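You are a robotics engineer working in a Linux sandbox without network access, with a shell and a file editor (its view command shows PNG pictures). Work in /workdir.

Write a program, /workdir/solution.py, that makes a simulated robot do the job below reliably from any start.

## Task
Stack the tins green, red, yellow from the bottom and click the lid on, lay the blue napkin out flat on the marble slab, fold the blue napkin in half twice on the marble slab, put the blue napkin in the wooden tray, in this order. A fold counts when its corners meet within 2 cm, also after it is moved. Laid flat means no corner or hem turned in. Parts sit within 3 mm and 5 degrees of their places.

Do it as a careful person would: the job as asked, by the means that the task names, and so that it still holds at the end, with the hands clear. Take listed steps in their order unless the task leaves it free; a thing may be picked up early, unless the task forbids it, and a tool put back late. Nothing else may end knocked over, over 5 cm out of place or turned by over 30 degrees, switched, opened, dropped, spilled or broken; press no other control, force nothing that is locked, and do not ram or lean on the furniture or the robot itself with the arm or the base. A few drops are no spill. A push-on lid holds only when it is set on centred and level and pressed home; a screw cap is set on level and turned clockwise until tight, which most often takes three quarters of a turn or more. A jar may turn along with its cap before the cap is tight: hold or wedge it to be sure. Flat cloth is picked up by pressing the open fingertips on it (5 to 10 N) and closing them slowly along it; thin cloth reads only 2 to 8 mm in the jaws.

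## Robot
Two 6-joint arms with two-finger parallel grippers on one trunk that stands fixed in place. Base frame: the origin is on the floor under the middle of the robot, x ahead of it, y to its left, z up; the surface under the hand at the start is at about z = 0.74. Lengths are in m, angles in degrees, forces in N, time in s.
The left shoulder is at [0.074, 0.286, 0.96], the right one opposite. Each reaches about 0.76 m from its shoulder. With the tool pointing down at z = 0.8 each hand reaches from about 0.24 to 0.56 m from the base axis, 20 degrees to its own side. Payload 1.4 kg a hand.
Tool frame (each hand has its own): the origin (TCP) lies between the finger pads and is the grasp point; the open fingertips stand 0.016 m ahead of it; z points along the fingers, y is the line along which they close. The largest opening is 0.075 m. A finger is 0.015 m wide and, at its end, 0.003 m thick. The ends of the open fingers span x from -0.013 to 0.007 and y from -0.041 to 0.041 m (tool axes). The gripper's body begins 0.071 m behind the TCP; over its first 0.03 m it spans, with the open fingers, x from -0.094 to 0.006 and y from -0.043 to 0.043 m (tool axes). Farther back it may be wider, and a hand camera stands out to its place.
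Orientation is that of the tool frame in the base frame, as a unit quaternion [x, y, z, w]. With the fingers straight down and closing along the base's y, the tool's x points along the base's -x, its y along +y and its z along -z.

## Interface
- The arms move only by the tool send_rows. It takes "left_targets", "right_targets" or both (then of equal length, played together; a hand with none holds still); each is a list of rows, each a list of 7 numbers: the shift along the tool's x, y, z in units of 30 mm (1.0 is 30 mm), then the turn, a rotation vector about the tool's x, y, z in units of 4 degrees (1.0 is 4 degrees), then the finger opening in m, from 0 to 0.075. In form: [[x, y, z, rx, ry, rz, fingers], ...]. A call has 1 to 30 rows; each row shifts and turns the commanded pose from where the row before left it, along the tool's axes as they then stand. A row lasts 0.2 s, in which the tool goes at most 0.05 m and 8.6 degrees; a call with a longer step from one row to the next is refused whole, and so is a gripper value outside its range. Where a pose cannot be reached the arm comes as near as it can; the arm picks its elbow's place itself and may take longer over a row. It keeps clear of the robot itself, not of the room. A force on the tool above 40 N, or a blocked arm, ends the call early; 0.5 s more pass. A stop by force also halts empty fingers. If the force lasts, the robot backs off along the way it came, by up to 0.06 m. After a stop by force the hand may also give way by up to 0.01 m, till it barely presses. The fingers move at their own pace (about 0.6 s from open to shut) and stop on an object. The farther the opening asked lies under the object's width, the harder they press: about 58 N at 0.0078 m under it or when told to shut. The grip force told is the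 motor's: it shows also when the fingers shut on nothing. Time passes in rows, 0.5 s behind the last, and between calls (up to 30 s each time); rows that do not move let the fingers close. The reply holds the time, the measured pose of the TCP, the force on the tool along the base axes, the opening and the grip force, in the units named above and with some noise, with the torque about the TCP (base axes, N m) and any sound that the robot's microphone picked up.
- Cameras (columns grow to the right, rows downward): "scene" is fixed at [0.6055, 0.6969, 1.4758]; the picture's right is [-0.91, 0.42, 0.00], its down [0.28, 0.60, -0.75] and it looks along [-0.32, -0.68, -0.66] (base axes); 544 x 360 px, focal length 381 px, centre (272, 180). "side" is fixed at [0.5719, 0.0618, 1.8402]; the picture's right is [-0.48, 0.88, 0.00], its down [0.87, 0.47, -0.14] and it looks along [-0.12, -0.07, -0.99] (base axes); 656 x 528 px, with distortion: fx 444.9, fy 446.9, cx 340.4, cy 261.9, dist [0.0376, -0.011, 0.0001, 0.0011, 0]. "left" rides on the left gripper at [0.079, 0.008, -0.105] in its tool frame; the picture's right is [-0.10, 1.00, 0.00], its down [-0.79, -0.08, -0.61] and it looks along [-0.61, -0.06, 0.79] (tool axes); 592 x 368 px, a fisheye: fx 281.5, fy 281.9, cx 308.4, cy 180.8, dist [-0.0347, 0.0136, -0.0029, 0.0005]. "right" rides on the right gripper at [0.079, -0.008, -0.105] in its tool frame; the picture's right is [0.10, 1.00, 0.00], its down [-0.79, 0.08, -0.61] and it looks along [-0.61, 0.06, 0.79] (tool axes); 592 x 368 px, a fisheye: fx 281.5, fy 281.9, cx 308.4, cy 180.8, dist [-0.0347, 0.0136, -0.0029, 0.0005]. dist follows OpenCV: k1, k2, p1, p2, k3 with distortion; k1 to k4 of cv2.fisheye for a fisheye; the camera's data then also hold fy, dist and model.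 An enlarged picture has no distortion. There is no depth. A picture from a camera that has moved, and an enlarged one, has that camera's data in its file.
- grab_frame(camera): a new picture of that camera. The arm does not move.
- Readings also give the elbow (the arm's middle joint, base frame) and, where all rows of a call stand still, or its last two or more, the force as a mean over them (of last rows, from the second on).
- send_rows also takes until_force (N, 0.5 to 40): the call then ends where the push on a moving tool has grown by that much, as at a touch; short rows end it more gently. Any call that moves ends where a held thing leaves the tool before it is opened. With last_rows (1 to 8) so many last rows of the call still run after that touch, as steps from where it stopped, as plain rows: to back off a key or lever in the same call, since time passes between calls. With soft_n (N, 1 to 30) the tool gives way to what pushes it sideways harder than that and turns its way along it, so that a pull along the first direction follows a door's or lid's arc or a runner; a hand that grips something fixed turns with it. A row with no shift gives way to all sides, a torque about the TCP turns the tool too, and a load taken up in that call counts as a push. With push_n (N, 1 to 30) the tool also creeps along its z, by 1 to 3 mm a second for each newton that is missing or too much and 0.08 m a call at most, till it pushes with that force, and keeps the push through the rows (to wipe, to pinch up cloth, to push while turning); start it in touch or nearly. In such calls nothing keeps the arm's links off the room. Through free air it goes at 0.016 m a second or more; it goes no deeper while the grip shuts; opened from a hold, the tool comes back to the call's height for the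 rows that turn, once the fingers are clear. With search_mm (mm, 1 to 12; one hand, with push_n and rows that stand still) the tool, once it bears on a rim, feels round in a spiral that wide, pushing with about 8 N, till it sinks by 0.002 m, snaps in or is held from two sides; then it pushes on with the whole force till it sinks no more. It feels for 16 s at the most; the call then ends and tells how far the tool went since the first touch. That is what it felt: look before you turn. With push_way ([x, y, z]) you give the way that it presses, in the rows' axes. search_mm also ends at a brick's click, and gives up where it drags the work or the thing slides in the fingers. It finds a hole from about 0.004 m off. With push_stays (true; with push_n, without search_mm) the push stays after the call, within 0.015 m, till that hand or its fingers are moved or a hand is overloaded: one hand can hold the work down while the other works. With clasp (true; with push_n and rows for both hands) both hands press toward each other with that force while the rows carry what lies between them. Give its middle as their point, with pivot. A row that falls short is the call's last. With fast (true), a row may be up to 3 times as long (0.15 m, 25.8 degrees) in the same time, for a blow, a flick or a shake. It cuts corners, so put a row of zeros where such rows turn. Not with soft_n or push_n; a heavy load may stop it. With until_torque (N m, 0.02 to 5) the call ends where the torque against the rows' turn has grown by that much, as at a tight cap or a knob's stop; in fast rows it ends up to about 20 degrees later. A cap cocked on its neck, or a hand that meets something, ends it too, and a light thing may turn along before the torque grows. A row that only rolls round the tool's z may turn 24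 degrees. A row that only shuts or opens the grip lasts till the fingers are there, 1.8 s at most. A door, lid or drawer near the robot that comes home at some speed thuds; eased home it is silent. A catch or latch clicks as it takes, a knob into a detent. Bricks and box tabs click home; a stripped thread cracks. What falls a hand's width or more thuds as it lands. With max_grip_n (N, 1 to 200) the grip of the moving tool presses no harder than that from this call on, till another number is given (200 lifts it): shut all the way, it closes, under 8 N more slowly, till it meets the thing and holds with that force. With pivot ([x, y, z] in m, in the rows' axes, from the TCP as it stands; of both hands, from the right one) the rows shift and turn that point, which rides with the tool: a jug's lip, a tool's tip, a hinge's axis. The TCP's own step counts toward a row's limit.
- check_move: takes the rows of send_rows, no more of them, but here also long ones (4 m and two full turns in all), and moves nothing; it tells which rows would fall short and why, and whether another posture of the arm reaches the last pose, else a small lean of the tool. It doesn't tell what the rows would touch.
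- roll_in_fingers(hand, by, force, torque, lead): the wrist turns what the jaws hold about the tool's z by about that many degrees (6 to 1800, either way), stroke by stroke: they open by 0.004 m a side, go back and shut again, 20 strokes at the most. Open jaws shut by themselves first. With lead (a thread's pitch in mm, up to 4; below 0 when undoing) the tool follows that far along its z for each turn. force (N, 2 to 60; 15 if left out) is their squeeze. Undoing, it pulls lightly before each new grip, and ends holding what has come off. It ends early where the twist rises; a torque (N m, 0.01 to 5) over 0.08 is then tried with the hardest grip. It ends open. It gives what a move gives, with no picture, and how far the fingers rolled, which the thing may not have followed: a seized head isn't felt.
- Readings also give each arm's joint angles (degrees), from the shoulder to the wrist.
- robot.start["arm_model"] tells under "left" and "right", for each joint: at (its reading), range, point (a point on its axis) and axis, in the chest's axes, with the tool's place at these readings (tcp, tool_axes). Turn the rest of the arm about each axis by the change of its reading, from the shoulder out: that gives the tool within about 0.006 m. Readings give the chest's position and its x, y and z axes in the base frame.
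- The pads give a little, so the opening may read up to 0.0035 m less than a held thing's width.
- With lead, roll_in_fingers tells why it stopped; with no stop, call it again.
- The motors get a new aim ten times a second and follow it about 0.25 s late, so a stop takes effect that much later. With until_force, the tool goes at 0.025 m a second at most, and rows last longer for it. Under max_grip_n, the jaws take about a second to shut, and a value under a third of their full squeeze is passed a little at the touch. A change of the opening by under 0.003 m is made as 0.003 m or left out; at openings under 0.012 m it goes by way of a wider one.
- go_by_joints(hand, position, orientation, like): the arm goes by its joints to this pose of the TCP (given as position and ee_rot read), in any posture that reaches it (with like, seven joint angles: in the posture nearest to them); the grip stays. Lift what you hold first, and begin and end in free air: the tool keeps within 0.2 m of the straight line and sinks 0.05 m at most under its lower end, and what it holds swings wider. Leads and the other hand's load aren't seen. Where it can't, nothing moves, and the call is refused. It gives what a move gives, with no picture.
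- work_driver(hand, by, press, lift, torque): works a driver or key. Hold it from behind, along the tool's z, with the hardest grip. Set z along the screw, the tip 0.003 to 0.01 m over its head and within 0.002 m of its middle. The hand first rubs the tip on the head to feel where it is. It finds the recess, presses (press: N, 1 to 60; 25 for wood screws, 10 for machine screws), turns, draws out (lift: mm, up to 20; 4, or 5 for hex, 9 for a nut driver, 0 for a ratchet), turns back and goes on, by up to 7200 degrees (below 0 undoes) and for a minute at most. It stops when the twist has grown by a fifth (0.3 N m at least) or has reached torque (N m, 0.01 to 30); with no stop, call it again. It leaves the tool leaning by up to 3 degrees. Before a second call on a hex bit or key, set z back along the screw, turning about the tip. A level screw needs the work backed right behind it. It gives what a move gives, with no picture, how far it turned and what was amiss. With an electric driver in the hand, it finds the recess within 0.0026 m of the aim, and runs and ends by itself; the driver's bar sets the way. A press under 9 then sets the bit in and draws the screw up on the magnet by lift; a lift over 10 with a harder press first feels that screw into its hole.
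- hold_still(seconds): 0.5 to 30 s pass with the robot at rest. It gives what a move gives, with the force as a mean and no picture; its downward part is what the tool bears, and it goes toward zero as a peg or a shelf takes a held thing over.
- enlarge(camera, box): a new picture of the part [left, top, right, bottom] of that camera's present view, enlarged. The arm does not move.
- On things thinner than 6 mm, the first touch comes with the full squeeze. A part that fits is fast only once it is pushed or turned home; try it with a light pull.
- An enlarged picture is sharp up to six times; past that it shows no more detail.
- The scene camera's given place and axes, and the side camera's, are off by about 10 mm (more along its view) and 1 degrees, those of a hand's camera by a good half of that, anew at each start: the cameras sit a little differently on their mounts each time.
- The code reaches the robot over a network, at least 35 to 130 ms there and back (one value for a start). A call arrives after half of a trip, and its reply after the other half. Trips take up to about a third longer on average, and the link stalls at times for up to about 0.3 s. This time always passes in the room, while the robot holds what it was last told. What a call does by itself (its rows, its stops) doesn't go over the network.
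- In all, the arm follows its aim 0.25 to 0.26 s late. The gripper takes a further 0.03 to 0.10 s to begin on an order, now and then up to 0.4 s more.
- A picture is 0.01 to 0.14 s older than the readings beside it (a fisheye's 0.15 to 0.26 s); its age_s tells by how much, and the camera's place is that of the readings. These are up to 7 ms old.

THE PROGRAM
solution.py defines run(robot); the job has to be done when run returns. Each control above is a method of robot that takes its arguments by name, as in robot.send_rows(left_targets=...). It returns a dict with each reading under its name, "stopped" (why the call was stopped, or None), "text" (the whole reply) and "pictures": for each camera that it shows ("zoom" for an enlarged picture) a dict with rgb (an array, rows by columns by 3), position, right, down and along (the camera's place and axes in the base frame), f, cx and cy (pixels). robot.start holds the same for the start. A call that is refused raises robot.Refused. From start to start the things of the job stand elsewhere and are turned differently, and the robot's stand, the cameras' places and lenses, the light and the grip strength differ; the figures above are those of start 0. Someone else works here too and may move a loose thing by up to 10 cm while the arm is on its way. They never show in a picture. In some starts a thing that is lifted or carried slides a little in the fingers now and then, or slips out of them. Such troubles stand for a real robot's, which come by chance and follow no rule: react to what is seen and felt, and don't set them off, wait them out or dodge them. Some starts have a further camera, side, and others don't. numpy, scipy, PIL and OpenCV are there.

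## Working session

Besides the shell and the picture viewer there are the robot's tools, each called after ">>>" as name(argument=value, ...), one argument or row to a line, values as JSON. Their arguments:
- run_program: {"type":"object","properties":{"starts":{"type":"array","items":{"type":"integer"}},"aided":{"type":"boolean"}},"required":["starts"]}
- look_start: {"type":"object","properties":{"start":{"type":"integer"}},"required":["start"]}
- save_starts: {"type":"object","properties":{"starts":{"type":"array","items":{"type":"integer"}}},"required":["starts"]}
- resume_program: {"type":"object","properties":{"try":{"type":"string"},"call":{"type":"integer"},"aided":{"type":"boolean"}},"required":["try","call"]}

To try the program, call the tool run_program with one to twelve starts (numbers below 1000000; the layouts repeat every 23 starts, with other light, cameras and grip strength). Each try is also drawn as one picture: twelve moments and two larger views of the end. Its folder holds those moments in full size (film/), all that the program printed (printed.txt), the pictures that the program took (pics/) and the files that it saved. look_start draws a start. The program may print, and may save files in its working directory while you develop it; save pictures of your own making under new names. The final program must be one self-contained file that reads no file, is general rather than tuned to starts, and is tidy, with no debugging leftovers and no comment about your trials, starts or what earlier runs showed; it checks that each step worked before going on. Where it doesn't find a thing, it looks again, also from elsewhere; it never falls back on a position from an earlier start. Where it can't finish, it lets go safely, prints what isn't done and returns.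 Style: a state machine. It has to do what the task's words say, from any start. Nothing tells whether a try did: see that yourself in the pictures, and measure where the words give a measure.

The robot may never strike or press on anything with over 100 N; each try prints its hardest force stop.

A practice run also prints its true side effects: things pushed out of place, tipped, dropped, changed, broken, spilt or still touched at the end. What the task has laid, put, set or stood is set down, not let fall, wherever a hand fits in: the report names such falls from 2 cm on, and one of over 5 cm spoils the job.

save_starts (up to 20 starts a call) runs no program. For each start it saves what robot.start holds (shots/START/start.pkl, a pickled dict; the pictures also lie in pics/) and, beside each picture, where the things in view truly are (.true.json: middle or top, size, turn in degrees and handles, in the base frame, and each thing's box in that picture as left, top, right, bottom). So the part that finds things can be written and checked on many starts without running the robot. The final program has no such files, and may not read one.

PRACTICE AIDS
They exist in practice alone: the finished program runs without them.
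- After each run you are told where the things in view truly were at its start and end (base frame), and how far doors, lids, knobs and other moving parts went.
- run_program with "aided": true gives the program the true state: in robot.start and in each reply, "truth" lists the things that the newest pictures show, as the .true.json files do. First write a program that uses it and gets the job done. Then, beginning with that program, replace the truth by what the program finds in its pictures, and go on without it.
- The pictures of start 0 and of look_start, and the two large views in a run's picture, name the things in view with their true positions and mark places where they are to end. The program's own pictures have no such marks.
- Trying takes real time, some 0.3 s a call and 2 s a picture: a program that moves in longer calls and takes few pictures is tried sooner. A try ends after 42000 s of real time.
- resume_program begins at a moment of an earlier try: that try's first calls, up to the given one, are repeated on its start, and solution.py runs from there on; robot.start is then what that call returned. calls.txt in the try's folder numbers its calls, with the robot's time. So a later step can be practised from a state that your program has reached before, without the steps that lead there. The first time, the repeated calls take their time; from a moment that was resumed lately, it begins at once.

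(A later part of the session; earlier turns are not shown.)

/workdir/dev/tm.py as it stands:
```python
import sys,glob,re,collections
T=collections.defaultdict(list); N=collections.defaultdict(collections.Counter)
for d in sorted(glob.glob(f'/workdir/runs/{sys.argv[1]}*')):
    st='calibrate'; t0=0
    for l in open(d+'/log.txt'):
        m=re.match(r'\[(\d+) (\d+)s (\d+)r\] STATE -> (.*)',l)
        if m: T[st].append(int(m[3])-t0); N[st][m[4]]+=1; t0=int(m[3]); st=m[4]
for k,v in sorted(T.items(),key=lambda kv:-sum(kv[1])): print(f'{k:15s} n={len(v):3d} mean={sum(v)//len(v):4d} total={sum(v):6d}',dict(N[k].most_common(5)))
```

>>> run_program(
  starts=[92,93,96,97,99,101,102,103,105,108,109,110],
  aided=true,
)

```text
start 92: the program ran to its end; ended at 2143 s after 1444 calls; force stops 0; side effects: none; picture: runs/224_start92/film.png
truly, at the start (base frame, m): green tiffin tin middle [0.337, 0.206, 0.763], turned 160.0 degrees; red tiffin tin middle [0.405, -0.297, 0.763], turned -81.0 degrees; yellow tiffin tin middle [0.341, 0.346, 0.763], turned -42.0 degrees; tiffin lid middle [0.407, -0.416, 0.754], turned 176.0 degrees; blue napkin middle [0.556, -0.423, 0.765], its own corners [[0.573, -0.392, 0.741], [0.646, -0.455, 0.744], [0.631, -0.39, 0.747], [0.474, -0.369, 0.741]], 16% lying open; marble slab top [0.46, -0.06, 0.75], turned -90.0 degrees; lunch tray top [0.535, 0.251, 0.745], turned -89.0 degrees; wooden tray middle [0.535, 0.251, 0.751], turned -89.0 degrees
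truly, at the end (base frame, m): green tiffin tin middle [0.339, 0.206, 0.763], turned 159.0 degrees; red tiffin tin middle [0.34, 0.207, 0.803], turned 16.0 degrees; yellow tiffin tin middle [0.34, 0.207, 0.843], turned -43.0 degrees; tiffin lid middle [0.34, 0.207, 0.874], turned -113.0 degrees; blue napkin middle [0.521, 0.275, 0.749], its own corners [[0.445, 0.199, 0.751], [0.471, 0.209, 0.747], [0.458, 0.194, 0.747], [0.447, 0.201, 0.751]], 26% lying open; marble slab top [0.46, -0.06, 0.75], turned -90.0 degrees; lunch tray top [0.529, 0.273, 0.745], turned -91.0 degrees; wooden tray middle [0.529, 0.273, 0.751], turned -91.0 degrees

start 93: the program ran to its end; ended at 2025 s after 1339 calls; force stops 0; side effects: none; picture: runs/224_start93/film.png
truly, at the start (base frame, m): green tiffin tin middle [0.3, 0.24, 0.763], turned -172.0 degrees; red tiffin tin middle [0.258, -0.249, 0.763], turned -91.0 degrees; yellow tiffin tin middle [0.304, 0.374, 0.763], turned -49.0 degrees; tiffin lid middle [0.275, -0.375, 0.754], turned -51.0 degrees; blue napkin middle [0.548, -0.281, 0.763], its own corners [[0.548, -0.266, 0.741], [0.613, -0.341, 0.743], [0.574, -0.261, 0.79], [0.461, -0.209, 0.741]], 17% lying open; marble slab top [0.41, -0.01, 0.75], turned -90.0 degrees; lunch tray top [0.501, 0.319, 0.745], turned -91.0 degrees; wooden tray middle [0.501, 0.319, 0.751], turned -91.0 degrees
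truly, at the end (base frame, m): green tiffin tin middle [0.299, 0.239, 0.763], turned -170.0 degrees; red tiffin tin middle [0.3, 0.239, 0.803], turned -89.0 degrees; yellow tiffin tin middle [0.3, 0.24, 0.843], turned -49.0 degrees; tiffin lid middle [0.3, 0.24, 0.874], turned 75.0 degrees; blue napkin middle [0.579, -0.096, 0.758], its own corners [[0.52, -0.038, 0.751], [0.64, -0.066, 0.764], [0.652, -0.205, 0.748], [0.507, -0.015, 0.762]], 31% lying open; marble slab top [0.41, -0.01, 0.75], turned -90.0 degrees; lunch tray top [0.501, 0.319, 0.745], turned -91.0 degrees; wooden tray middle [0.501, 0.319, 0.751], turned -91.0 degrees

start 96: the program ran to its end; ended at 1996 s after 1249 calls; force stops 0; side effects: lunch napkin is still touched; picture: runs/224_start96/film.png
truly, at the start (base frame, m): green tiffin tin middle [0.297, 0.412, 0.763], turned 11.0 degrees; red tiffin tin middle [0.221, -0.09, 0.763], turned -88.0 degrees; yellow tiffin tin middle [0.266, 0.525, 0.763], turned 1.0 degrees; tiffin lid middle [0.248, -0.215, 0.754], turned 120.0 degrees; blue napkin middle [0.47, -0.148, 0.764], its own corners [[0.456, -0.117, 0.741], [0.556, -0.129, 0.741], [0.475, -0.093, 0.743], [0.381, -0.144, 0.748]], 15% lying open; marble slab top [0.36, 0.14, 0.75], turned -90.0 degrees; lunch tray top [0.509, 0.459, 0.745], turned -96.0 degrees; wooden tray middle [0.509, 0.459, 0.751], turned -96.0 degrees
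truly, at the end (base frame, m): green tiffin tin middle [0.297, 0.412, 0.763], turned 11.0 degrees; red tiffin tin middle [0.297, 0.412, 0.803], turned -18.0 degrees; yellow tiffin tin middle [0.296, 0.412, 0.843], turned 2.0 degrees; tiffin lid middle [0.296, 0.412, 0.874], turned -140.0 degrees; blue napkin middle [0.338, -0.23, 0.753], its own corners [[0.285, -0.106, 0.741], [0.313, -0.275, 0.773], [0.351, -0.323, 0.771], [0.433, -0.139, 0.746]], 31% lying open; marble slab top [0.36, 0.14, 0.75], turned -90.0 degrees; lunch tray top [0.509, 0.459, 0.745], turned -96.0 degrees

start 97: the program ran to its end; ended at 2574 s after 1649 calls; force stops 3, the hardest at 51 N; side effects: none; picture: runs/224_start97/film.png
truly, at the start (base frame, m): green tiffin tin middle [0.27, 0.437, 0.763], turned 123.0 degrees; red tiffin tin middle [0.344, -0.074, 0.763], turned -98.0 degrees; yellow tiffin tin middle [0.278, 0.566, 0.763], turned -89.0 degrees; tiffin lid middle [0.375, -0.193, 0.754], turned -13.0 degrees; blue napkin middle [0.513, -0.114, 0.762], its own corners [[0.524, -0.086, 0.741], [0.611, -0.138, 0.744], [0.543, -0.066, 0.755], [0.422, -0.077, 0.741]], 18% lying open; marble slab top [0.41, 0.19, 0.75], turned -90.0 degrees; lunch tray top [0.51, 0.513, 0.745], turned -84.0 degrees; wooden tray middle [0.51, 0.513, 0.751], turned -84.0 degrees
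truly, at the end (base frame, m): green tiffin tin middle [0.268, 0.439, 0.763], turned 122.0 degrees; red tiffin tin middle [0.268, 0.44, 0.803], turned -22.0 degrees; yellow tiffin tin middle [0.268, 0.44, 0.843], turned -89.0 degrees; tiffin lid middle [0.268, 0.44, 0.874], turned 127.0 degrees; blue napkin middle [0.501, 0.511, 0.749], its own corners [[0.435, 0.426, 0.755], [0.436, 0.426, 0.751], [0.444, 0.429, 0.747], [0.448, 0.428, 0.746]], 26% lying open; marble slab top [0.41, 0.19, 0.75], turned -90.0 degrees; lunch tray top [0.51, 0.513, 0.745], turned -84.0 degrees; wooden tray middle [0.51, 0.513, 0.751], turned -84.0 degrees

start 99: the program ran to its end; ended at 1903 s after 1180 calls; force stops 0; side effects: lunch napkin is still touched; picture: runs/224_start99/film.png
truly, at the start (base frame, m): green tiffin tin middle [0.336, 0.523, 0.763], turned 39.0 degrees; red tiffin tin middle [0.386, 0.044, 0.763], turned -122.0 degrees; yellow tiffin tin middle [0.346, 0.654, 0.763], turned -77.0 degrees; tiffin lid middle [0.442, -0.085, 0.754], turned 172.0 degrees; blue napkin middle [0.638, 0.003, 0.763], its own corners [[0.634, 0.024, 0.741], [0.712, -0.054, 0.741], [0.673, 0.046, 0.741], [0.528, 0.056, 0.742]], 17% lying open; marble slab top [0.46, 0.29, 0.75], turned -90.0 degrees; lunch tray top [0.53, 0.602, 0.745], turned -90.0 degrees
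truly, at the end (base frame, m): green tiffin tin middle [0.336, 0.523, 0.763], turned 38.0 degrees; red tiffin tin middle [0.336, 0.523, 0.803], turned -46.0 degrees; yellow tiffin tin middle [0.337, 0.523, 0.843], turned -73.0 degrees; tiffin lid middle [0.337, 0.523, 0.874], turned -116.0 degrees; blue napkin middle [0.396, -0.151, 0.752], its own corners [[0.414, 0.024, 0.756], [0.414, -0.102, 0.741], [0.386, -0.343, 0.786], [0.375, -0.07, 0.754]], 31% lying open; marble slab top [0.46, 0.29, 0.75], turned -90.0 degrees; lunch tray top [0.53, 0.602, 0.745], turned -90.0 degrees

start 101: the program ran to its end; ended at 2199 s after 1496 calls; force stops 0; side effects: none; picture: runs/224_start101/film.png
truly, at the start (base frame, m): green tiffin tin middle [0.247, 0.169, 0.763], turned -90.0 degrees; red tiffin tin middle [0.252, -0.31, 0.763], turned -76.0 degrees; yellow tiffin tin middle [0.269, 0.29, 0.763], turned 128.0 degrees; tiffin lid middle [0.21, -0.449, 0.754], turned -61.0 degrees; blue napkin middle [0.487, -0.407, 0.765], its own corners [[0.482, -0.379, 0.741], [0.581, -0.429, 0.741], [0.509, -0.363, 0.752], [0.408, -0.371, 0.741]], 16% lying open; marble slab top [0.36, -0.06, 0.75], turned -90.0 degrees; lunch tray top [0.497, 0.27, 0.745], turned -90.0 degrees; wooden tray middle [0.497, 0.27, 0.751], turned -90.0 degrees
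truly, at the end (base frame, m): green tiffin tin middle [0.245, 0.169, 0.763], turned -89.0 degrees; red tiffin tin middle [0.246, 0.169, 0.803], turned 6.0 degrees; yellow tiffin tin middle [0.246, 0.169, 0.843], turned 135.0 degrees; tiffin lid middle [0.246, 0.169, 0.874], turned 13.0 degrees; blue napkin middle [0.494, 0.273, 0.748], its own corners [[0.424, 0.194, 0.75], [0.422, 0.196, 0.749], [0.422, 0.195, 0.75], [0.428, 0.192, 0.75]], 25% lying open; marble slab top [0.36, -0.06, 0.75], turned -90.0 degrees; lunch tray top [0.497, 0.27, 0.745], turned -90.0 degrees; wooden tray middle [0.497, 0.27, 0.751], turned -90.0 degrees

start 102: the program ran to its end; ended at 2172 s after 1404 calls; force stops 0; side effects: none; picture: runs/224_start102/film.png
truly, at the start (base frame, m): green tiffin tin middle [0.289, 0.556, 0.763], turned -116.0 degrees; red tiffin tin middle [0.35, 0.052, 0.763], turned 179.0 degrees; yellow tiffin tin middle [0.296, 0.68, 0.763], turned 89.0 degrees; tiffin lid middle [0.334, -0.09, 0.754], turned 110.0 degrees; blue napkin middle [0.542, 0.022, 0.764], its own corners [[0.541, 0.05, 0.741], [0.631, -0.001, 0.741], [0.584, 0.057, 0.775], [0.444, 0.034, 0.74]], 18% lying open; marble slab top [0.41, 0.29, 0.75], turned -90.0 degrees; lunch tray top [0.497, 0.612, 0.745], turned -94.0 degrees; wooden tray middle [0.497, 0.612, 0.751], turned -94.0 degrees
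truly, at the end (base frame, m): green tiffin tin middle [0.288, 0.554, 0.763], turned -116.0 degrees; red tiffin tin middle [0.288, 0.554, 0.803], turned -106.0 degrees; yellow tiffin tin middle [0.288, 0.555, 0.843], turned 88.0 degrees; tiffin lid middle [0.288, 0.555, 0.874], turned -177.0 degrees; blue napkin middle [0.495, 0.615, 0.749], its own corners [[0.43, 0.53, 0.755], [0.425, 0.543, 0.751], [0.419, 0.543, 0.746], [0.414, 0.549, 0.746]], 26% lying open; marble slab top [0.41, 0.29, 0.75], turned -90.0 degrees; lunch tray top [0.497, 0.612, 0.745], turned -94.0 degrees; wooden tray middle [0.497, 0.612, 0.751], turned -94.0 degrees

start 103: the program ran to its end; ended at 2175 s after 1424 calls; force stops 1, the hardest at 45 N; side effects: lunch napkin is still touched; picture: runs/224_start103/film.png
truly, at the start (base frame, m): green tiffin tin middle [0.204, 0.473, 0.763], turned -143.0 degrees; red tiffin tin middle [0.229, 0.002, 0.763], turned -90.0 degrees; yellow tiffin tin middle [0.226, 0.633, 0.763], turned -52.0 degrees; tiffin lid middle [0.257, -0.121, 0.754], turned 158.0 degrees; blue napkin middle [0.496, -0.026, 0.765], its own corners [[0.506, 0.001, 0.741], [0.571, -0.073, 0.741], [0.549, 0.01, 0.747], [0.41, -0.006, 0.741]], 17% lying open; marble slab top [0.36, 0.24, 0.75], turned -90.0 degrees; lunch tray top [0.44, 0.571, 0.745], turned -89.0 degrees; wooden tray middle [0.44, 0.571, 0.751], turned -89.0 degrees
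truly, at the end (base frame, m): green tiffin tin middle [0.204, 0.473, 0.763], turned -143.0 degrees; red tiffin tin middle [0.205, 0.474, 0.803], turned -16.0 degrees; yellow tiffin tin middle [0.205, 0.475, 0.843], turned -50.0 degrees; tiffin lid middle [0.205, 0.475, 0.874], turned -118.0 degrees; blue napkin middle [0.372, -0.133, 0.752], its own corners [[0.335, -0.092, 0.751], [0.43, 0.009, 0.741], [0.283, -0.132, 0.752], [0.348, -0.338, 0.786]], 46% lying open; marble slab top [0.36, 0.24, 0.75], turned -90.0 degrees; lunch tray top [0.44, 0.571, 0.745], turned -89.0 degrees

start 105: the program ran to its end; ended at 2217 s after 1478 calls; force stops 0; side effects: none; picture: runs/224_start105/film.png
truly, at the start (base frame, m): green tiffin tin middle [0.344, 0.324, 0.763], turned 1.0 degrees; red tiffin tin middle [0.42, -0.194, 0.763], turned -97.0 degrees; yellow tiffin tin middle [0.334, 0.442, 0.763], turned 91.0 degrees; tiffin lid middle [0.413, -0.317, 0.754], turned -72.0 degrees; blue napkin middle [0.613, -0.252, 0.764], its own corners [[0.629, -0.228, 0.741], [0.708, -0.301, 0.741], [0.673, -0.215, 0.741], [0.505, -0.163, 0.741]], 18% lying open; marble slab top [0.46, 0.04, 0.75], turned -90.0 degrees; lunch tray top [0.536, 0.368, 0.745], turned -86.0 degrees; wooden tray middle [0.536, 0.368, 0.751], turned -86.0 degrees
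truly, at the end (base frame, m): green tiffin tin middle [0.345, 0.325, 0.763], turned 1.0 degrees; red tiffin tin middle [0.345, 0.326, 0.803], turned 11.0 degrees; yellow tiffin tin middle [0.345, 0.326, 0.843], turned 88.0 degrees; tiffin lid middle [0.345, 0.326, 0.874], turned 71.0 degrees; blue napkin middle [0.394, 0.03, 0.753], its own corners [[0.467, -0.124, 0.756], [0.466, -0.13, 0.751], [0.475, 0.185, 0.757], [0.447, 0.182, 0.76]], 49% lying open; marble slab top [0.46, 0.04, 0.75], turned -90.0 degrees; lunch tray top [0.536, 0.369, 0.745], turned -87.0 degrees

start 108: the program ran to its end; ended at 2429 s after 1564 calls; force stops 0; side effects: none; picture: runs/224_start108/film.png
truly, at the start (base frame, m): green tiffin tin middle [0.371, 0.25, 0.763], turned -7.0 degrees; red tiffin tin middle [0.416, -0.266, 0.763], turned -91.0 degrees; yellow tiffin tin middle [0.41, 0.374, 0.763], turned -74.0 degrees; tiffin lid middle [0.402, -0.387, 0.754], turned -3.0 degrees; blue napkin middle [0.614, -0.363, 0.764], its own corners [[0.617, -0.33, 0.741], [0.698, -0.381, 0.742], [0.666, -0.309, 0.741], [0.546, -0.318, 0.741]], 14% lying open; marble slab top [0.51, -0.01, 0.75], turned -90.0 degrees; lunch tray top [0.588, 0.312, 0.745], turned -90.0 degrees
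truly, at the end (base frame, m): green tiffin tin middle [0.37, 0.249, 0.763], turned -8.0 degrees; red tiffin tin middle [0.37, 0.249, 0.803], turned 47.0 degrees; yellow tiffin tin middle [0.37, 0.249, 0.843], turned -75.0 degrees; tiffin lid middle [0.37, 0.249, 0.874], turned 65.0 degrees; blue napkin middle [0.592, 0.316, 0.748], its own corners [[0.544, 0.231, 0.753], [0.529, 0.232, 0.746], [0.527, 0.236, 0.746], [0.54, 0.219, 0.748]], 26% lying open; marble slab top [0.51, -0.01, 0.75], turned -90.0 degrees; lunch tray top [0.588, 0.312, 0.745], turned -90.0 degrees

start 109: the program ran to its end; ended at 2437 s after 1628 calls; force stops 0; side effects: none; picture: runs/224_start109/film.png
truly, at the start (base frame, m): green tiffin tin middle [0.399, 0.152, 0.763], turned -108.0 degrees; red tiffin tin middle [0.382, -0.341, 0.763], turned -87.0 degrees; yellow tiffin tin middle [0.355, 0.289, 0.763], turned -124.0 degrees; tiffin lid middle [0.452, -0.467, 0.754], turned 94.0 degrees; blue napkin middle [0.628, -0.393, 0.762], its own corners [[0.625, -0.359, 0.741], [0.715, -0.406, 0.741], [0.668, -0.347, 0.76], [0.572, -0.343, 0.741]], 15% lying open; marble slab top [0.51, -0.11, 0.75], turned -90.0 degrees; lunch tray top [0.606, 0.217, 0.745], turned -86.0 degrees; wooden tray middle [0.606, 0.217, 0.751], turned -86.0 degrees
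truly, at the end (base frame, m): green tiffin tin middle [0.399, 0.152, 0.763], turned -108.0 degrees; red tiffin tin middle [0.4, 0.152, 0.803], turned -40.0 degrees; yellow tiffin tin middle [0.4, 0.152, 0.843], turned -128.0 degrees; tiffin lid middle [0.4, 0.152, 0.874], turned 166.0 degrees; blue napkin middle [0.434, -0.133, 0.757], its own corners [[0.506, -0.216, 0.763], [0.44, -0.065, 0.758], [0.498, -0.217, 0.775], [0.496, -0.199, 0.751]], 24% lying open; marble slab top [0.51, -0.11, 0.75], turned -90.0 degrees; lunch tray top [0.606, 0.217, 0.745], turned -86.0 degrees

start 110: the program ran to its end; ended at 2249 s after 1457 calls; force stops 0; side effects: none; picture: runs/224_start110/film.png
truly, at the start (base frame, m): green tiffin tin middle [0.232, 0.295, 0.763], turned -96.0 degrees; red tiffin tin middle [0.221, -0.193, 0.763], turned -179.0 degrees; yellow tiffin tin middle [0.234, 0.445, 0.763], turned -97.0 degrees; tiffin lid middle [0.317, -0.34, 0.754], turned 124.0 degrees; blue napkin middle [0.504, -0.268, 0.762], its own corners [[0.514, -0.252, 0.741], [0.584, -0.334, 0.741], [0.559, -0.218, 0.741], [0.412, -0.189, 0.759]], 18% lying open; marble slab top [0.36, 0.04, 0.75], turned -90.0 degrees; lunch tray top [0.44, 0.366, 0.745], turned -91.0 degrees; wooden tray middle [0.44, 0.366, 0.751], turned -91.0 degrees
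truly, at the end (base frame, m): green tiffin tin middle [0.232, 0.295, 0.763], turned -96.0 degrees; red tiffin tin middle [0.233, 0.295, 0.803], turned -163.0 degrees; yellow tiffin tin middle [0.233, 0.296, 0.843], turned -104.0 degrees; tiffin lid middle [0.233, 0.296, 0.874], turned -135.0 degrees; blue napkin middle [0.438, 0.358, 0.749], its own corners [[0.368, 0.278, 0.749], [0.366, 0.281, 0.75], [0.366, 0.279, 0.749], [0.38, 0.277, 0.749]], 25% lying open; marble slab top [0.36, 0.04, 0.75], turned -90.0 degrees; lunch tray top [0.44, 0.366, 0.745], turned -91.0 degrees; wooden tray middle [0.44, 0.366, 0.751], turned -91.0 degrees
```

```bash
cd /workdir/dev; python3 tm.py 224 | head -20; for d in ../runs/224*; do echo "== $d"; grep -E "NOTE result|in hand|SPREAD (fold_twice|put_away)|RESULT (fold_twice|put)|variant|Traceback" $d/log.txt | sed -e 's/ [0-9]*s / /; s/\[\[[0-9][0-9][0-9],.*\]\]//' | cut -c1-120; done
```

```text
draw_out        n= 72 mean= 169 total= 12227 {'stretch': 65, 'find_napkin': 7}
stretch         n= 62 mean= 133 total=  8278 {'lay_flat': 32, 'draw_out': 27, 'find_napkin': 1, 'scrape': 1, 'fetch': 1}
fold_once       n= 37 mean= 145 total=  5394 {'slide_out': 19, 'find_napkin': 10, 'draw_out': 8}
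scrape          n= 63 mean=  66 total=  4160 {'smooth': 27, 'sweep': 25, 'fold_once': 11}
lay_flat        n= 41 mean= 100 total=  4120 {'scrape': 26, 'smooth': 4, 'find_napkin': 4, 'lay_flat': 3, 'draw_out': 3}
fold_twice      n= 27 mean= 129 total=  3505 {'line_up': 12, 'find_napkin': 10, 'draw_out': 5}
move_part       n= 55 mean=  49 total=  2746 {'move_part': 39, 'find_napkin': 12, 'find_parts': 4}
slide_out       n= 57 mean=  46 total=  2647 {'slide_out': 34, 'fold_twice': 23}
smooth          n= 56 mean=  41 total=  2342 {'smooth': 23, 'fold_once': 13, 'sweep': 12, 'slide_to_mat': 6, 'find_napkin': 1}
sweep           n= 44 mean=  33 total=  1464 {'scrape': 32, 'lay_flat': 4, 'slide_to_mat': 2, 'draw_out': 2, 'smooth': 2}
calibrate       n= 12 mean=  93 total=  1119 {'find_parts': 12}
put_away        n= 13 mean=  73 total=   960 {'finish': 10, 'fetch': 2, 'find_napkin': 1}
line_up         n= 13 mean=  67 total=   873 {'put_away': 13}
fetch           n=  4 mean= 124 total=   498 {'find_napkin': 4}
find_napkin     n= 54 mean=   8 total=   478 {'draw_out': 30, 'sweep': 6, 'fold_twice': 4, 'fold_once': 4, 'slide_out': 4}
finish          n= 10 mean=  47 total=   471 {'done': 6, 'find_napkin': 4}
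slide_to_mat    n=  9 mean=  30 total=   271 {'fold_once': 7, 'scrape': 1, 'sweep': 1}
find_parts      n= 16 mean=  13 total=   217 {'move_part': 16}
== ../runs/224_start101
[759 2011r] NOTE result left [-3, 5, 1] right [2, 1, 6] top 12 est 3 sides [153, 317, 148, 317]
[829 2133r] NOTE in hand 16 [[10, -4, -12], [5, -3, -17]] 0.002 [5, 17, 8]
[858 2267r] NOTE variant 0
[870 2288r]   RESULT fold_twice 13.0
[875 2293r] SPREAD fold_twice [16, 13, 15, 16, 20, 5]  top 18
[918 2412r]   RESULT put_away 18.0
[923 2416r] SPREAD put_away [16, 9, 13, 14, 20, 6]  top 13
[1334 3497r] NOTE result left [2, 1, 1] right [-1, 2, 7] top 18 est 4 sides [146, 312, 153, 306]
[1405 3697r] NOTE in hand 19 [[2, -4, -16], [2, -3, -18]] 0.0021 [5, 18, 8]
[1432 3899r] NOTE variant 0
[1444 3927r]   RESULT fold_twice 9.0
[1449 3931r] SPREAD fold_twice [10, 11, 4, 2, 12, 14]  top 18
[1489 4136r]   RESULT put_away 4.0
[1494 4143r] SPREAD put_away [3, 2, 4, 1, 7, 7]  top 12
== ../runs/224_start102
[439 1116r] NOTE result left [5, -5, 0] right [-2, 5, 3] top 14 est 4 sides [155, 310, 154, 311]
[500 1242r] NOTE in hand 16 [[4, 1, -11], [1, 2, -14]] 0.002 [5, 18, 9]
[528 1346r] NOTE variant 0
[540 1364r]   RESULT fold_twice 15.0
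[545 1369r] SPREAD fold_twice [6, 13, 4, 19, 9, 10]  top 18
[581 1486r]   RESULT put_away 18.0
[586 1489r] SPREAD put_away [7, 18, 2, 25, 9, 16]  top 10
[882 2603r] NOTE result left [-31, 7, 6] right [2, 7, 2] top 22 est 9999 sides [154, 299, 153, 313]
[1261 3692r] NOTE result left [0, -8, 15] right [-7, -10, -2] top 23 est 7 sides [156, 320, 149, 313]
[1314 3834r] NOTE in hand 16 [[-6, 1, -10], [7, 1, -10]] 0.0017 [7, 19, 13]
[1342 4013r] NOTE variant 0
[1354 4039r]   RESULT fold_twice 17.0
[1359 4042r] SPREAD fold_twice [16, 16, 26, 6, 10, 10]  top 17
[1397 4199r]   RESULT put_away 16.0
[1402 4203r] SPREAD put_away [14, 19, 26, 8, 13, 8]  top 14
== ../runs/224_start103
[562 1739r] NOTE result left [4, 1, 6] right [-4, 13, 14] top 22 est 1 sides [143, 313, 151, 314]
[618 1845r] NOTE in hand 18 [[6, -9, 7], [3, -8, -18]] 0.002 [4, 16, 6]
[646 1960r] NOTE variant 0
[658 1978r]   RESULT fold_twice inf
[659 1979r] SPREAD fold_twice [4, 16, 9, 18, 9, 21]  top 26
[847 2584r] NOTE result left [-20, 7, 2] right [4, -3, 4] top 20 est 15 sides [155, 322, 152, 320]
[904 2694r] NOTE in hand 17 [[5, -8, -3], [7, -7, -15]] 0.002 [5, 16, 5]
[932 2807r] NOTE variant 0
[948 2829r]   RESULT fold_twice 17.0
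[953 2833r] SPREAD fold_twice [22, 7, 21, 16, 14, 16]  top 28
[987 2945r]   RESULT put_away inf
[988 2946r] SPREAD put_away [19, 11, 28, 9, 18, 21]  top 26
== ../runs/224_start105
[520 1268r] NOTE result left [2, 7, 0] right [1, -1, 0] top 15 est 1 sides [151, 314, 153, 315]
[578 1362r] NOTE in hand 17 [[-2, 0, -14], [-3, 0, -17]] 0.002 [4, 16, 6]
[606 1472r] NOTE variant 0
[632 1502r]   RESULT fold_twice 9.0
[637 1506r] SPREAD fold_twice [1, 6, 4, 8, 5, 5]  top 18
[707 1702r]   RESULT put_away inf
[708 1702r] SPREAD put_away [2, 34, 3, 34, 5, 33]  top 13
[986 2525r] NOTE result left [0, -3, 3] right [3, -2, 0] top 23 est 9999 sides [152, 315, 149, 313]
[1244 3295r] NOTE result left [1, 0, 0] right [7, 1, -1] top 17 est 9999 sides [155, 308, 151, 313]
[1477 4314r] NOTE result left [-28, -3, 3] right [1, 6, 5] top 14 est 22 sides [149, 308, 159, 315]
== ../runs/224_start108
[811 2080r] NOTE result left [4, -1, 0] right [-2, -2, 11] top 20 est 4 sides [140, 312, 154, 311]
[864 2183r] NOTE in hand 18 [[-2, -1, -16], [2, -1, -18]] 0.0019 [4, 17, 6]
[893 2315r] NOTE variant 1
[907 2338r]   RESULT fold_twice 18.0
[912 2343r] SPREAD fold_twice [20, 22, 10, 4, 25, 28]  top 21
[950 2481r]   RESULT put_away 16.0
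[955 2485r] SPREAD put_away [16, 18, 14, 4, 23, 26]  top 15
[1424 4102r] NOTE result left [4, -4, 0] right [1, 3, 17] top 18 est 3 sides [153, 310, 155, 310]
[1473 4213r] NOTE in hand 22 [[13, -1, -7], [7, -1, -18]] 0.0018 [5, 16, 7]
[1501 4335r] NOTE variant 1
[1514 4354r]   RESULT fold_twice 16.0
[1519 4358r] SPREAD fold_twice [24, 28, 15, 5, 17, 22]  top 15
[1557 4493r]   RESULT put_away 13.0
[1562 4499r] SPREAD put_away [17, 19, 14, 4, 17, 21]  top 12
== ../runs/224_start109
[587 1616r] NOTE result left [-5, -4, 0] right [-16, -3, 1] top 14 est 9999 sides [152, 314, 156, 308]
[891 2442r] NOTE result left [2, -6, 0] right [-23, -6, -8] top 20 est 20 sides [154, 318, 154, 309]
[1127 3084r] NOTE result left [10, 9, -1] right [19, 1, -6] top 21 est 4 sides [147, 308, 154, 309]
[1500 4223r] NOTE result left [19, 12, 23] right [-29, -2, 7] top 23 est 6 sides [154, 296, 149, 306]
[1584 4360r] NOTE in hand 18 [[0, -1, -16], [19, 8, 0]] 0.0018 [4, 17, 6]
[1614 4468r] NOTE variant 0
[1627 4486r]   RESULT fold_twice inf
[1628 4486r] SPREAD fold_twice [14, 23, 145, 30]  top 29
== ../runs/224_start110
[572 1445r] NOTE result left [-11, 5, 14] right [1, 7, 0] top 19 est 6 sides [143, 312, 144, 313]
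[662 1601r] NOTE in hand 22 [[0, -1, -14], [4, -2, -18]] 0.0019 [5, 18, 8]
[688 1719r] NOTE variant 0
[706 1745r]   RESULT fold_twice 18.0
[711 1750r] SPREAD fold_twice [2, 12, 17, 14, 19, 5]  top 22
[746 1890r]   RESULT put_away 15.0
[751 1896r] SPREAD put_away [20, 10, 8, 13, 18, 5]  top 17
[1284 3616r] NOTE result left [-7, 1, 2] right [2, 5, 3] top 17 est 7 sides [157, 310, 147, 312]
[1366 3819r] NOTE in hand 18 [[0, -3, -16], [-5, -3, -16]] 0.0019 [3, 17, 8]
[1392 3997r] NOTE variant 0
[1410 4033r]   RESULT fold_twice 17.0
[1415 4037r] SPREAD fold_twice [4, 3, 13, 2, 16, 15]  top 25
[1450 4194r]   RESULT put_away 1.0
[1455 4198r] SPREAD put_away [4, 2, 12, 2, 15, 14]  top 20
== ../runs/224_start92
[1299 3406r] NOTE result left [-10, -18, -2] right [9, -1, -5] top 20 est 7 sides [152, 306, 143, 311]
[1349 3552r] NOTE in hand 22 [[3, -2, -13], [-1, -1, -15]] 0.002 [3, 16, 6]
[1378 3738r] NOTE variant 0
[1391 3767r]   RESULT fold_twice 12.0
[1396 3771r] SPREAD fold_twice [29, 17, 6, 19, 23, 13]  top 17
[1437 3956r]   RESULT put_away 8.0
[1442 3959r] SPREAD put_away [28, 14, 3, 20, 26, 14]  top 10
== ../runs/224_start93
[921 2311r] NOTE result left [-2, -8, 12] right [8, -5, 4] top 22 est 4 sides [158, 304, 151, 310]
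[991 2439r] NOTE in hand 19 [[4, -1, -9], [3, 0, -18]] 0.0018 [5, 17, 8]
[1019 2561r] NOTE variant 1
[1032 2591r]   RESULT fold_twice 37.0
[1033 2591r] SPREAD fold_twice [7, 7, 10, 12, 5, 14]  top 20
== ../runs/224_start96
[705 2109r] NOTE result left [54, -7, -9] right [-4, -5, -2] top 21 est 3 sides [144, 307, 161, 314]
[761 2212r] NOTE in hand 20 [[-4, 0, -12], [2, 0, -17]] 0.002 [5, 16, 8]
[790 2335r] NOTE variant 0
[802 2354r]   RESULT fold_twice inf
[803 2354r] SPREAD fold_twice [59, 29, 27, 50, 39, 22]  top 26
[1051 3058r] NOTE result left [1, -2, 3] right [5, 4, 4] top 17 est 9999 sides [155, 312, 143, 313]
== ../runs/224_start97
[530 1430r] NOTE result left [2, 4, 1] right [-5, 6, 3] top 22 est 6 sides [147, 313, 151, 319]
[719 1809r] NOTE in hand 21 [[99, -45, 87], [107, -42, 87]] 0.002 [3, 15, 5]
[767 1912r] NOTE in hand 16  0.002 [5, 16, 5]
[918 2193r] NOTE in hand 19  0.0016 [3, 15, 4]
[1390 4043r] NOTE result left [3, -3, 8] right [-2, 6, 4] top 16 est 4 sides [150, 310, 148, 316]
[1562 4358r] NOTE in hand 22 [[-2, -2, -13], [-5, -2, -19]] 0.002 [3, 15, 5]
[1590 4491r] NOTE variant 0
[1602 4510r]   RESULT fold_twice 16.0
[1607 4515r] SPREAD fold_twice [4, 15, 19, 14, 17, 6]  top 18
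[1642 4650r]   RESULT put_away 1.0
[1647 4654r] SPREAD put_away [4, 12, 16, 9, 13, 4]  top 14
== ../runs/224_start99
[637 1935r] NOTE result left [2, 0, 6] right [7, 3, 2] top 17 est 2 sides [152, 313, 148, 313]
[726 2099r] NOTE in hand 19 [[-1, -1, -20], [6, -2, -23]] 0.0021 [4, 16, 6]
[753 2221r] NOTE variant 1
[766 2249r]   RESULT fold_twice 31.0
[767 2250r] SPREAD fold_twice [1, 14, 7, 13, 6, 7]  top 14
[913 2786r] NOTE result left [-24, 5, 14] right [-2, 19, -4] top 22 est 9999 sides [146, 321, 148, 302]
```

```bash
cd /workdir && grep -E "SETBACK" runs/224*/log.txt | sed -e 's/runs\/224_start//; s/\/log.txt:\[\([0-9]*\) [^]]*\] SETBACK/@\1/; s/Setback//; s/; the commanded pose.*\[/ [/' | cut -c1-170 | sort -k2,2 -s
```

```text
101@925 draw_out ('the napkin cannot be reached there') ['draw_out', 'draw_out', 'take_corner', 'take_top_layer', 'touch']
103@1040 draw_out ('stopped in row 2 (right hand): the force on the tool passed its limit at 45 N (the readings are from after the stop) ['draw_out', 'draw_out', 'take_co
93@1065 draw_out ('stopped in row 2 (right hand): the held thing left the tool ['draw_out', 'draw_out', 'take_corner', 'take_top_layer', '_gn', 'gather', 'send']
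96@1120 draw_out ('the cloth did not come up between the fingers') ['draw_out', 'draw_out', 'take_corner', 'take_hem', '_pn', 'pinch']
97@284 draw_out ('the cloth did not come up between the fingers') ['draw_out', 'draw_out', 'take_corner', 'take_hem', '_pn', 'pinch']
97@299 draw_out ('the cloth did not come up between the fingers') ['draw_out', 'draw_out', 'take_corner', 'take_hem', '_pn', 'pinch']
97@325 draw_out ('stopped in row 2 (right hand): the force on the tool passed its limit at 51 N (the readings are from after the stop) ['draw_out', 'draw_out', 'take_corn
99@1127 draw_out ('the napkin is not in sight') ['draw_out', 'draw_out', 'observe', '__init__']
101@1237 fold_once ('the middle line did not come up in a clean ridge') ['fold_once', '_fold1', 'fold_once', 'take_middle_line']
105@413 fold_once ('the middle line did not come up in a clean ridge') ['fold_once', '_fold1', 'fold_once', 'take_middle_line']
105@451 fold_once ('the middle line did not come up in a clean ridge') ['fold_once', '_fold1', 'fold_once', 'take_middle_line']
105@1189 fold_once ('the middle line did not come up in a clean ridge') ['fold_once', '_fold1', 'fold_once', 'take_middle_line']
109@1436 fold_once ('the middle line did not come up in a clean ridge') ['fold_once', '_fold1', 'fold_once', 'take_middle_line']
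110@1033 fold_once ('the middle line did not come up in a clean ridge') ['fold_once', '_fold1', 'fold_once', 'take_middle_line']
110@1081 fold_once ('the middle line did not come up in a clean ridge') ['fold_once', '_fold1', 'fold_once', 'take_middle_line']
110@1175 fold_once ('the middle line did not come up in a clean ridge') ['fold_once', '_fold1', 'fold_once', 'take_middle_line']
92@1191 fold_once ('the middle line did not come up in a clean ridge') ['fold_once', '_fold1', 'fold_once', 'take_middle_line']
96@600 fold_once ('the middle line did not come up in a clean ridge') ['fold_once', '_fold1', 'fold_once', 'take_middle_line']
101@813 fold_twice ('the fingers did not catch both layers') ['fold_twice', 'fold_twice', 'scoop']
109@1179 fold_twice ('the fingers did not catch both layers') ['fold_twice', 'fold_twice', 'scoop']
109@1193 fold_twice ('the fingers did not catch both layers') ['fold_twice', 'fold_twice', 'scoop']
109@1570 fold_twice ('the fingers did not catch both layers') ['fold_twice', 'fold_twice', 'scoop']
97@725 fold_twice ('stopped in row 4 (left hand): the force on the tool passed its limit at 40 N (the readings are from after the stop) ['fold_twice', 'fold_twice', '_pn'
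97@774 fold_twice ('stopped in row 2 (left hand): the force on the tool passed its limit at 46 N (the readings are from after the stop) ['fold_twice', 'fold_twice', '_pn'
97@805 fold_twice ('the fingers did not catch both layers') ['fold_twice', 'fold_twice', 'scoop']
97@849 fold_twice ('the fingers did not catch both layers') ['fold_twice', 'fold_twice', 'scoop']
97@934 fold_twice ('the napkin is not in sight') ['fold_twice', 'fold_twice', 'see_lower_corner', '__init__']
97@1454 fold_twice ('the fingers did not catch both layers') ['fold_twice', 'fold_twice', 'scoop']
103@1256 lay_flat ('the napkin cannot be reached there') ['lay_flat', 'lay_flat', 'take_near_hem', '_pn', 'pinch', 'touch']
108@612 lay_flat ('the napkin slipped from the fingers') ['lay_flat', 'lay_flat', 'carry', 'check_hold']
99@319 lay_flat ('the cloth did not come up between the fingers') ['lay_flat', 'lay_flat', 'take_near_hem', '_pn', 'pinch']
99@344 lay_flat ('the cloth did not come up between the fingers') ['lay_flat', 'lay_flat', 'take_near_hem', '_pn', 'pinch']
108@303 move_part ('the lid part does not sit in the hand') ['move_part', 'move_next', 'pick_up', 'check_grip']
108@318 move_part ('the lid part is not where it was') ['move_part', 'move_next', 'pick_up', 'refind']
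108@329 move_part ('the lid part is not where it was') ['move_part', 'move_next', 'pick_up', 'refind']
108@340 move_part ('the lid part is not where it was') ['move_part', 'move_next', 'pick_up', 'refind']
105@665 put_away ('the cloth did not come up between the fingers') ['put_away', 'put_away', '_pn', 'pinch']
103@1339 smooth ('the napkin cannot be reached there') ['smooth', 'smooth', 'pull_apart', 'touch']
101@352 stretch ('the cloth did not come up between the fingers') ['stretch', 'stretch', 'take_hem', '_pn', 'pinch']
```

```bash
cd /workdir && grep -h -E "NOTE (lower|laid|variant|final|packet)" runs/224*/log.txt | sed -e 's/ [0-9]*s [0-9]*r\] NOTE/]/; s/, /,/g; s/ z \[.*//' | awk '/lower/{printf "%s %s%s ",$1,$3,$4; next} /variant/{printf " v%s ",$3; next} /packet/{print ""; next} {$1=""; printf "%s",$0}' | cut -c1-330
```

```text
[844] [-1,-51,0][[-7,49,2],[-3,54,2]] [848] [-2,5,0][[-2,-2,2],[-6,-7,1]]  laid tip [-10,9,14] low [[7,-1,1],[9,4,2]] top [[-8,7,32],[-8,15,31]] v0  final tip [24,-81,374] low [[7,-6,1],[10,-2,2]] top [[25,3,1],[17,-5,12]]
[1419] [14,-62,0][[-15,89,4],[-15,90,3]] [1422] [-1,36,0][[-1,-8,3],[-2,-9,4]]  laid tip [-11,8,11] low [[6,-5,6],[6,-7,7]] top [[-8,4,26],[-9,5,30]] v0  final tip [45,-95,301] low [[7,-7,3],[6,-8,4]] top [[15,1,6],[14,-2,8]]
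[514] [0,19,0][[4,0,1],[-1,-4,1]] [518] [-3,14,0][[2,1,1],[7,5,1]]  laid tip [-10,12,14] low [[12,-2,2],[17,3,1]] top [[-11,2,19],[-11,3,25]] v0  final tip [-190,-646,281] low [[17,-3,1],[21,1,1]] top [[17,-7,1],[9,-13,3]]
[1328] [2,55,0][[-3,-3,4],[-12,-6,18]] [1332] [-2,53,0][[0,0,4],[-9,-4,18]]  laid tip [-12,9,13] low [[1,-1,0],[-6,-8,2]] top [[-15,-1,17],[-16,6,25]] v0  final tip [-191,-686,280] low [[2,-4,2],[-6,-10,1]] top [[-1,-3,7],[12,6,10]]
[632] [7,-3,0][[-5,38,7],[-4,40,1]] [636] [0,34,0][[3,3,1],[2,1,7]]  laid tip [-10,9,14] low [[12,14,1],[9,11,9]] top [[-9,12,6],[-8,-2,27]] v0  final tip [-191,-614,280] low [[12,10,1],[10,7,1]] top [[3,12,2],[12,-2,14]]
[917] [16,5,0][[-10,5,10],[-6,25,11]] [922] [14,18,0][[-8,-8,10],[-4,12,11]]  laid tip [-9,12,16] low [[12,-9,3],[14,12,12]] top [[-9,12,16],[-8,2,20]] v0  final tip [-206,-600,279] low [[14,-16,6],[20,5,4]] top [[6,4,5],[16,-10,4]]
[592] [7,-13,0][[-8,34,9],[-12,37,9]] [596] [-1,25,0][[-4,-1,10],[-1,-4,10]]  laid tip [-10,9,14] low [[12,1,1],[11,2,1]] top [[-8,-2,27],[-9,2,27]] v0  final tip [109,-99,304] low [[12,-2,2],[12,-1,1]] top [[15,-4,4],[11,-6,7]]
[878] [5,-54,0][[-10,88,1],[-10,92,1]] [883] [-3,43,0][[-2,-5,1],[-3,-9,1]]  laid tip [-9,9,11] low [[0,-6,0],[-2,-10,1]] top [[-6,6,27],[-6,6,29]] v1  final tip [18,-86,150] low [[7,-7,1],[6,-11,1]] top [[23,-3,13],[29,3,8]]
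[1487] [-2,-28,0][[-9,43,1],[-5,48,1]] [1491] [-10,26,0][[3,-7,1],[-1,-11,1]]  laid tip [-11,8,12] low [[4,-6,1],[0,-10,1]] top [[-10,20,25],[-9,8,31]] v1  final tip [-46,-10,248] low [[7,-9,1],[3,-12,1]] top [[15,11,11],[21,0,2]]
[1600] [2,-1,0][[-15,23,23],[-24,41,0]] [1604] [-11,22,0][[-12,19,0],[-5,-1,23]]  laid tip [-10,9,11] low [[-4,17,0],[-61,148,5]] top [[3,0,13],[-10,1,26]] v0  final tip [3,-92,402] low [[-3,14,1],[-59,149,8]] top [[7,-3,13],[-1,-4,25]]
[675] [12,-26,0][[-18,58,1],[-16,71,15]] [678] [0,36,0][[-6,-4,1],[-3,8,15]]  laid tip [-11,9,14] low [[0,-1,0],[4,-1,4]] top [[-8,-1,26],[-8,3,33]] v0  final tip [20,-56,308] low [[-3,-6,1],[2,-6,1]] top [[16,-6,1],[14,-7,1]]
[1379] [24,-24,0][[-19,58,16],[-19,63,17]] [1382] [6,32,0][[0,2,16],[0,7,17]]  laid tip [-8,11,16] low [[11,0,8],[9,10,12]] top [[-5,-5,26],[-6,1,30]] v0  final tip [-4,15,341] low [[13,-4,3],[14,9,4]] top [[15,-6,4],[14,-7,6]]
[1365] [12,-36,0][[-9,52,5],[-29,59,3]] [1368] [5,11,0][[-2,4,5],[-22,12,3]]  laid tip [-8,8,13] low [[4,20,1],[21,11,1]] top [[-1,0,25],[-2,6,26]] v0  final tip [1,-31,231] low [[3,19,2],[19,8,1]] top [[15,-7,9],[13,-1,8]]
[1005] [14,-44,0][[-15,78,10],[-24,79,21]] [1009] [-5,36,0][[3,-2,10],[-6,-1,21]]  laid tip [-10,9,12] low [[8,-3,0],[3,-6,3]] top [[-8,7,24],[-7,0,30]] v1  final tip [25,-68,328] low [[42,0,3],[37,-4,6]] top [[33,-1,8],[47,2,7]]
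[776] [17,-30,0][[-21,52,2],[-18,102,14]] [780] [3,36,0][[-6,-14,2],[-3,36,14]]  laid tip [-11,9,15] low [[6,-15,2],[6,42,2]] top [[-9,3,28],[-9,5,34]] v0  final tip [-196,-522,280] low [[4,-18,3],[7,41,2]] top [[-3,-2,26],[14,5,14]]
[1576] [4,-5,0][[-6,9,1],[-9,5,9]] [1580] [0,-7,0][[-2,11,1],[-5,7,9]]  laid tip [-9,7,10] low [[8,12,3],[5,8,4]] top [[-9,0,23],[-9,0,31]] v0  final tip [-192,-541,282] low [[8,11,1],[5,6,3]] top [[13,-5,5],[14,-5,9]]
[739] [5,11,0][[-1,2,5],[-1,1,11]] [743] [6,11,0][[-2,2,6],[-2,1,11]]  laid tip [-11,9,13] low [[11,5,1],[11,4,7]] top [[-11,-11,25],[-11,-3,29]] v1  final tip [-198,-647,281] low [[15,-14,1],[16,-15,1]] top [[17,-28,1],[16,-21,3]]
```

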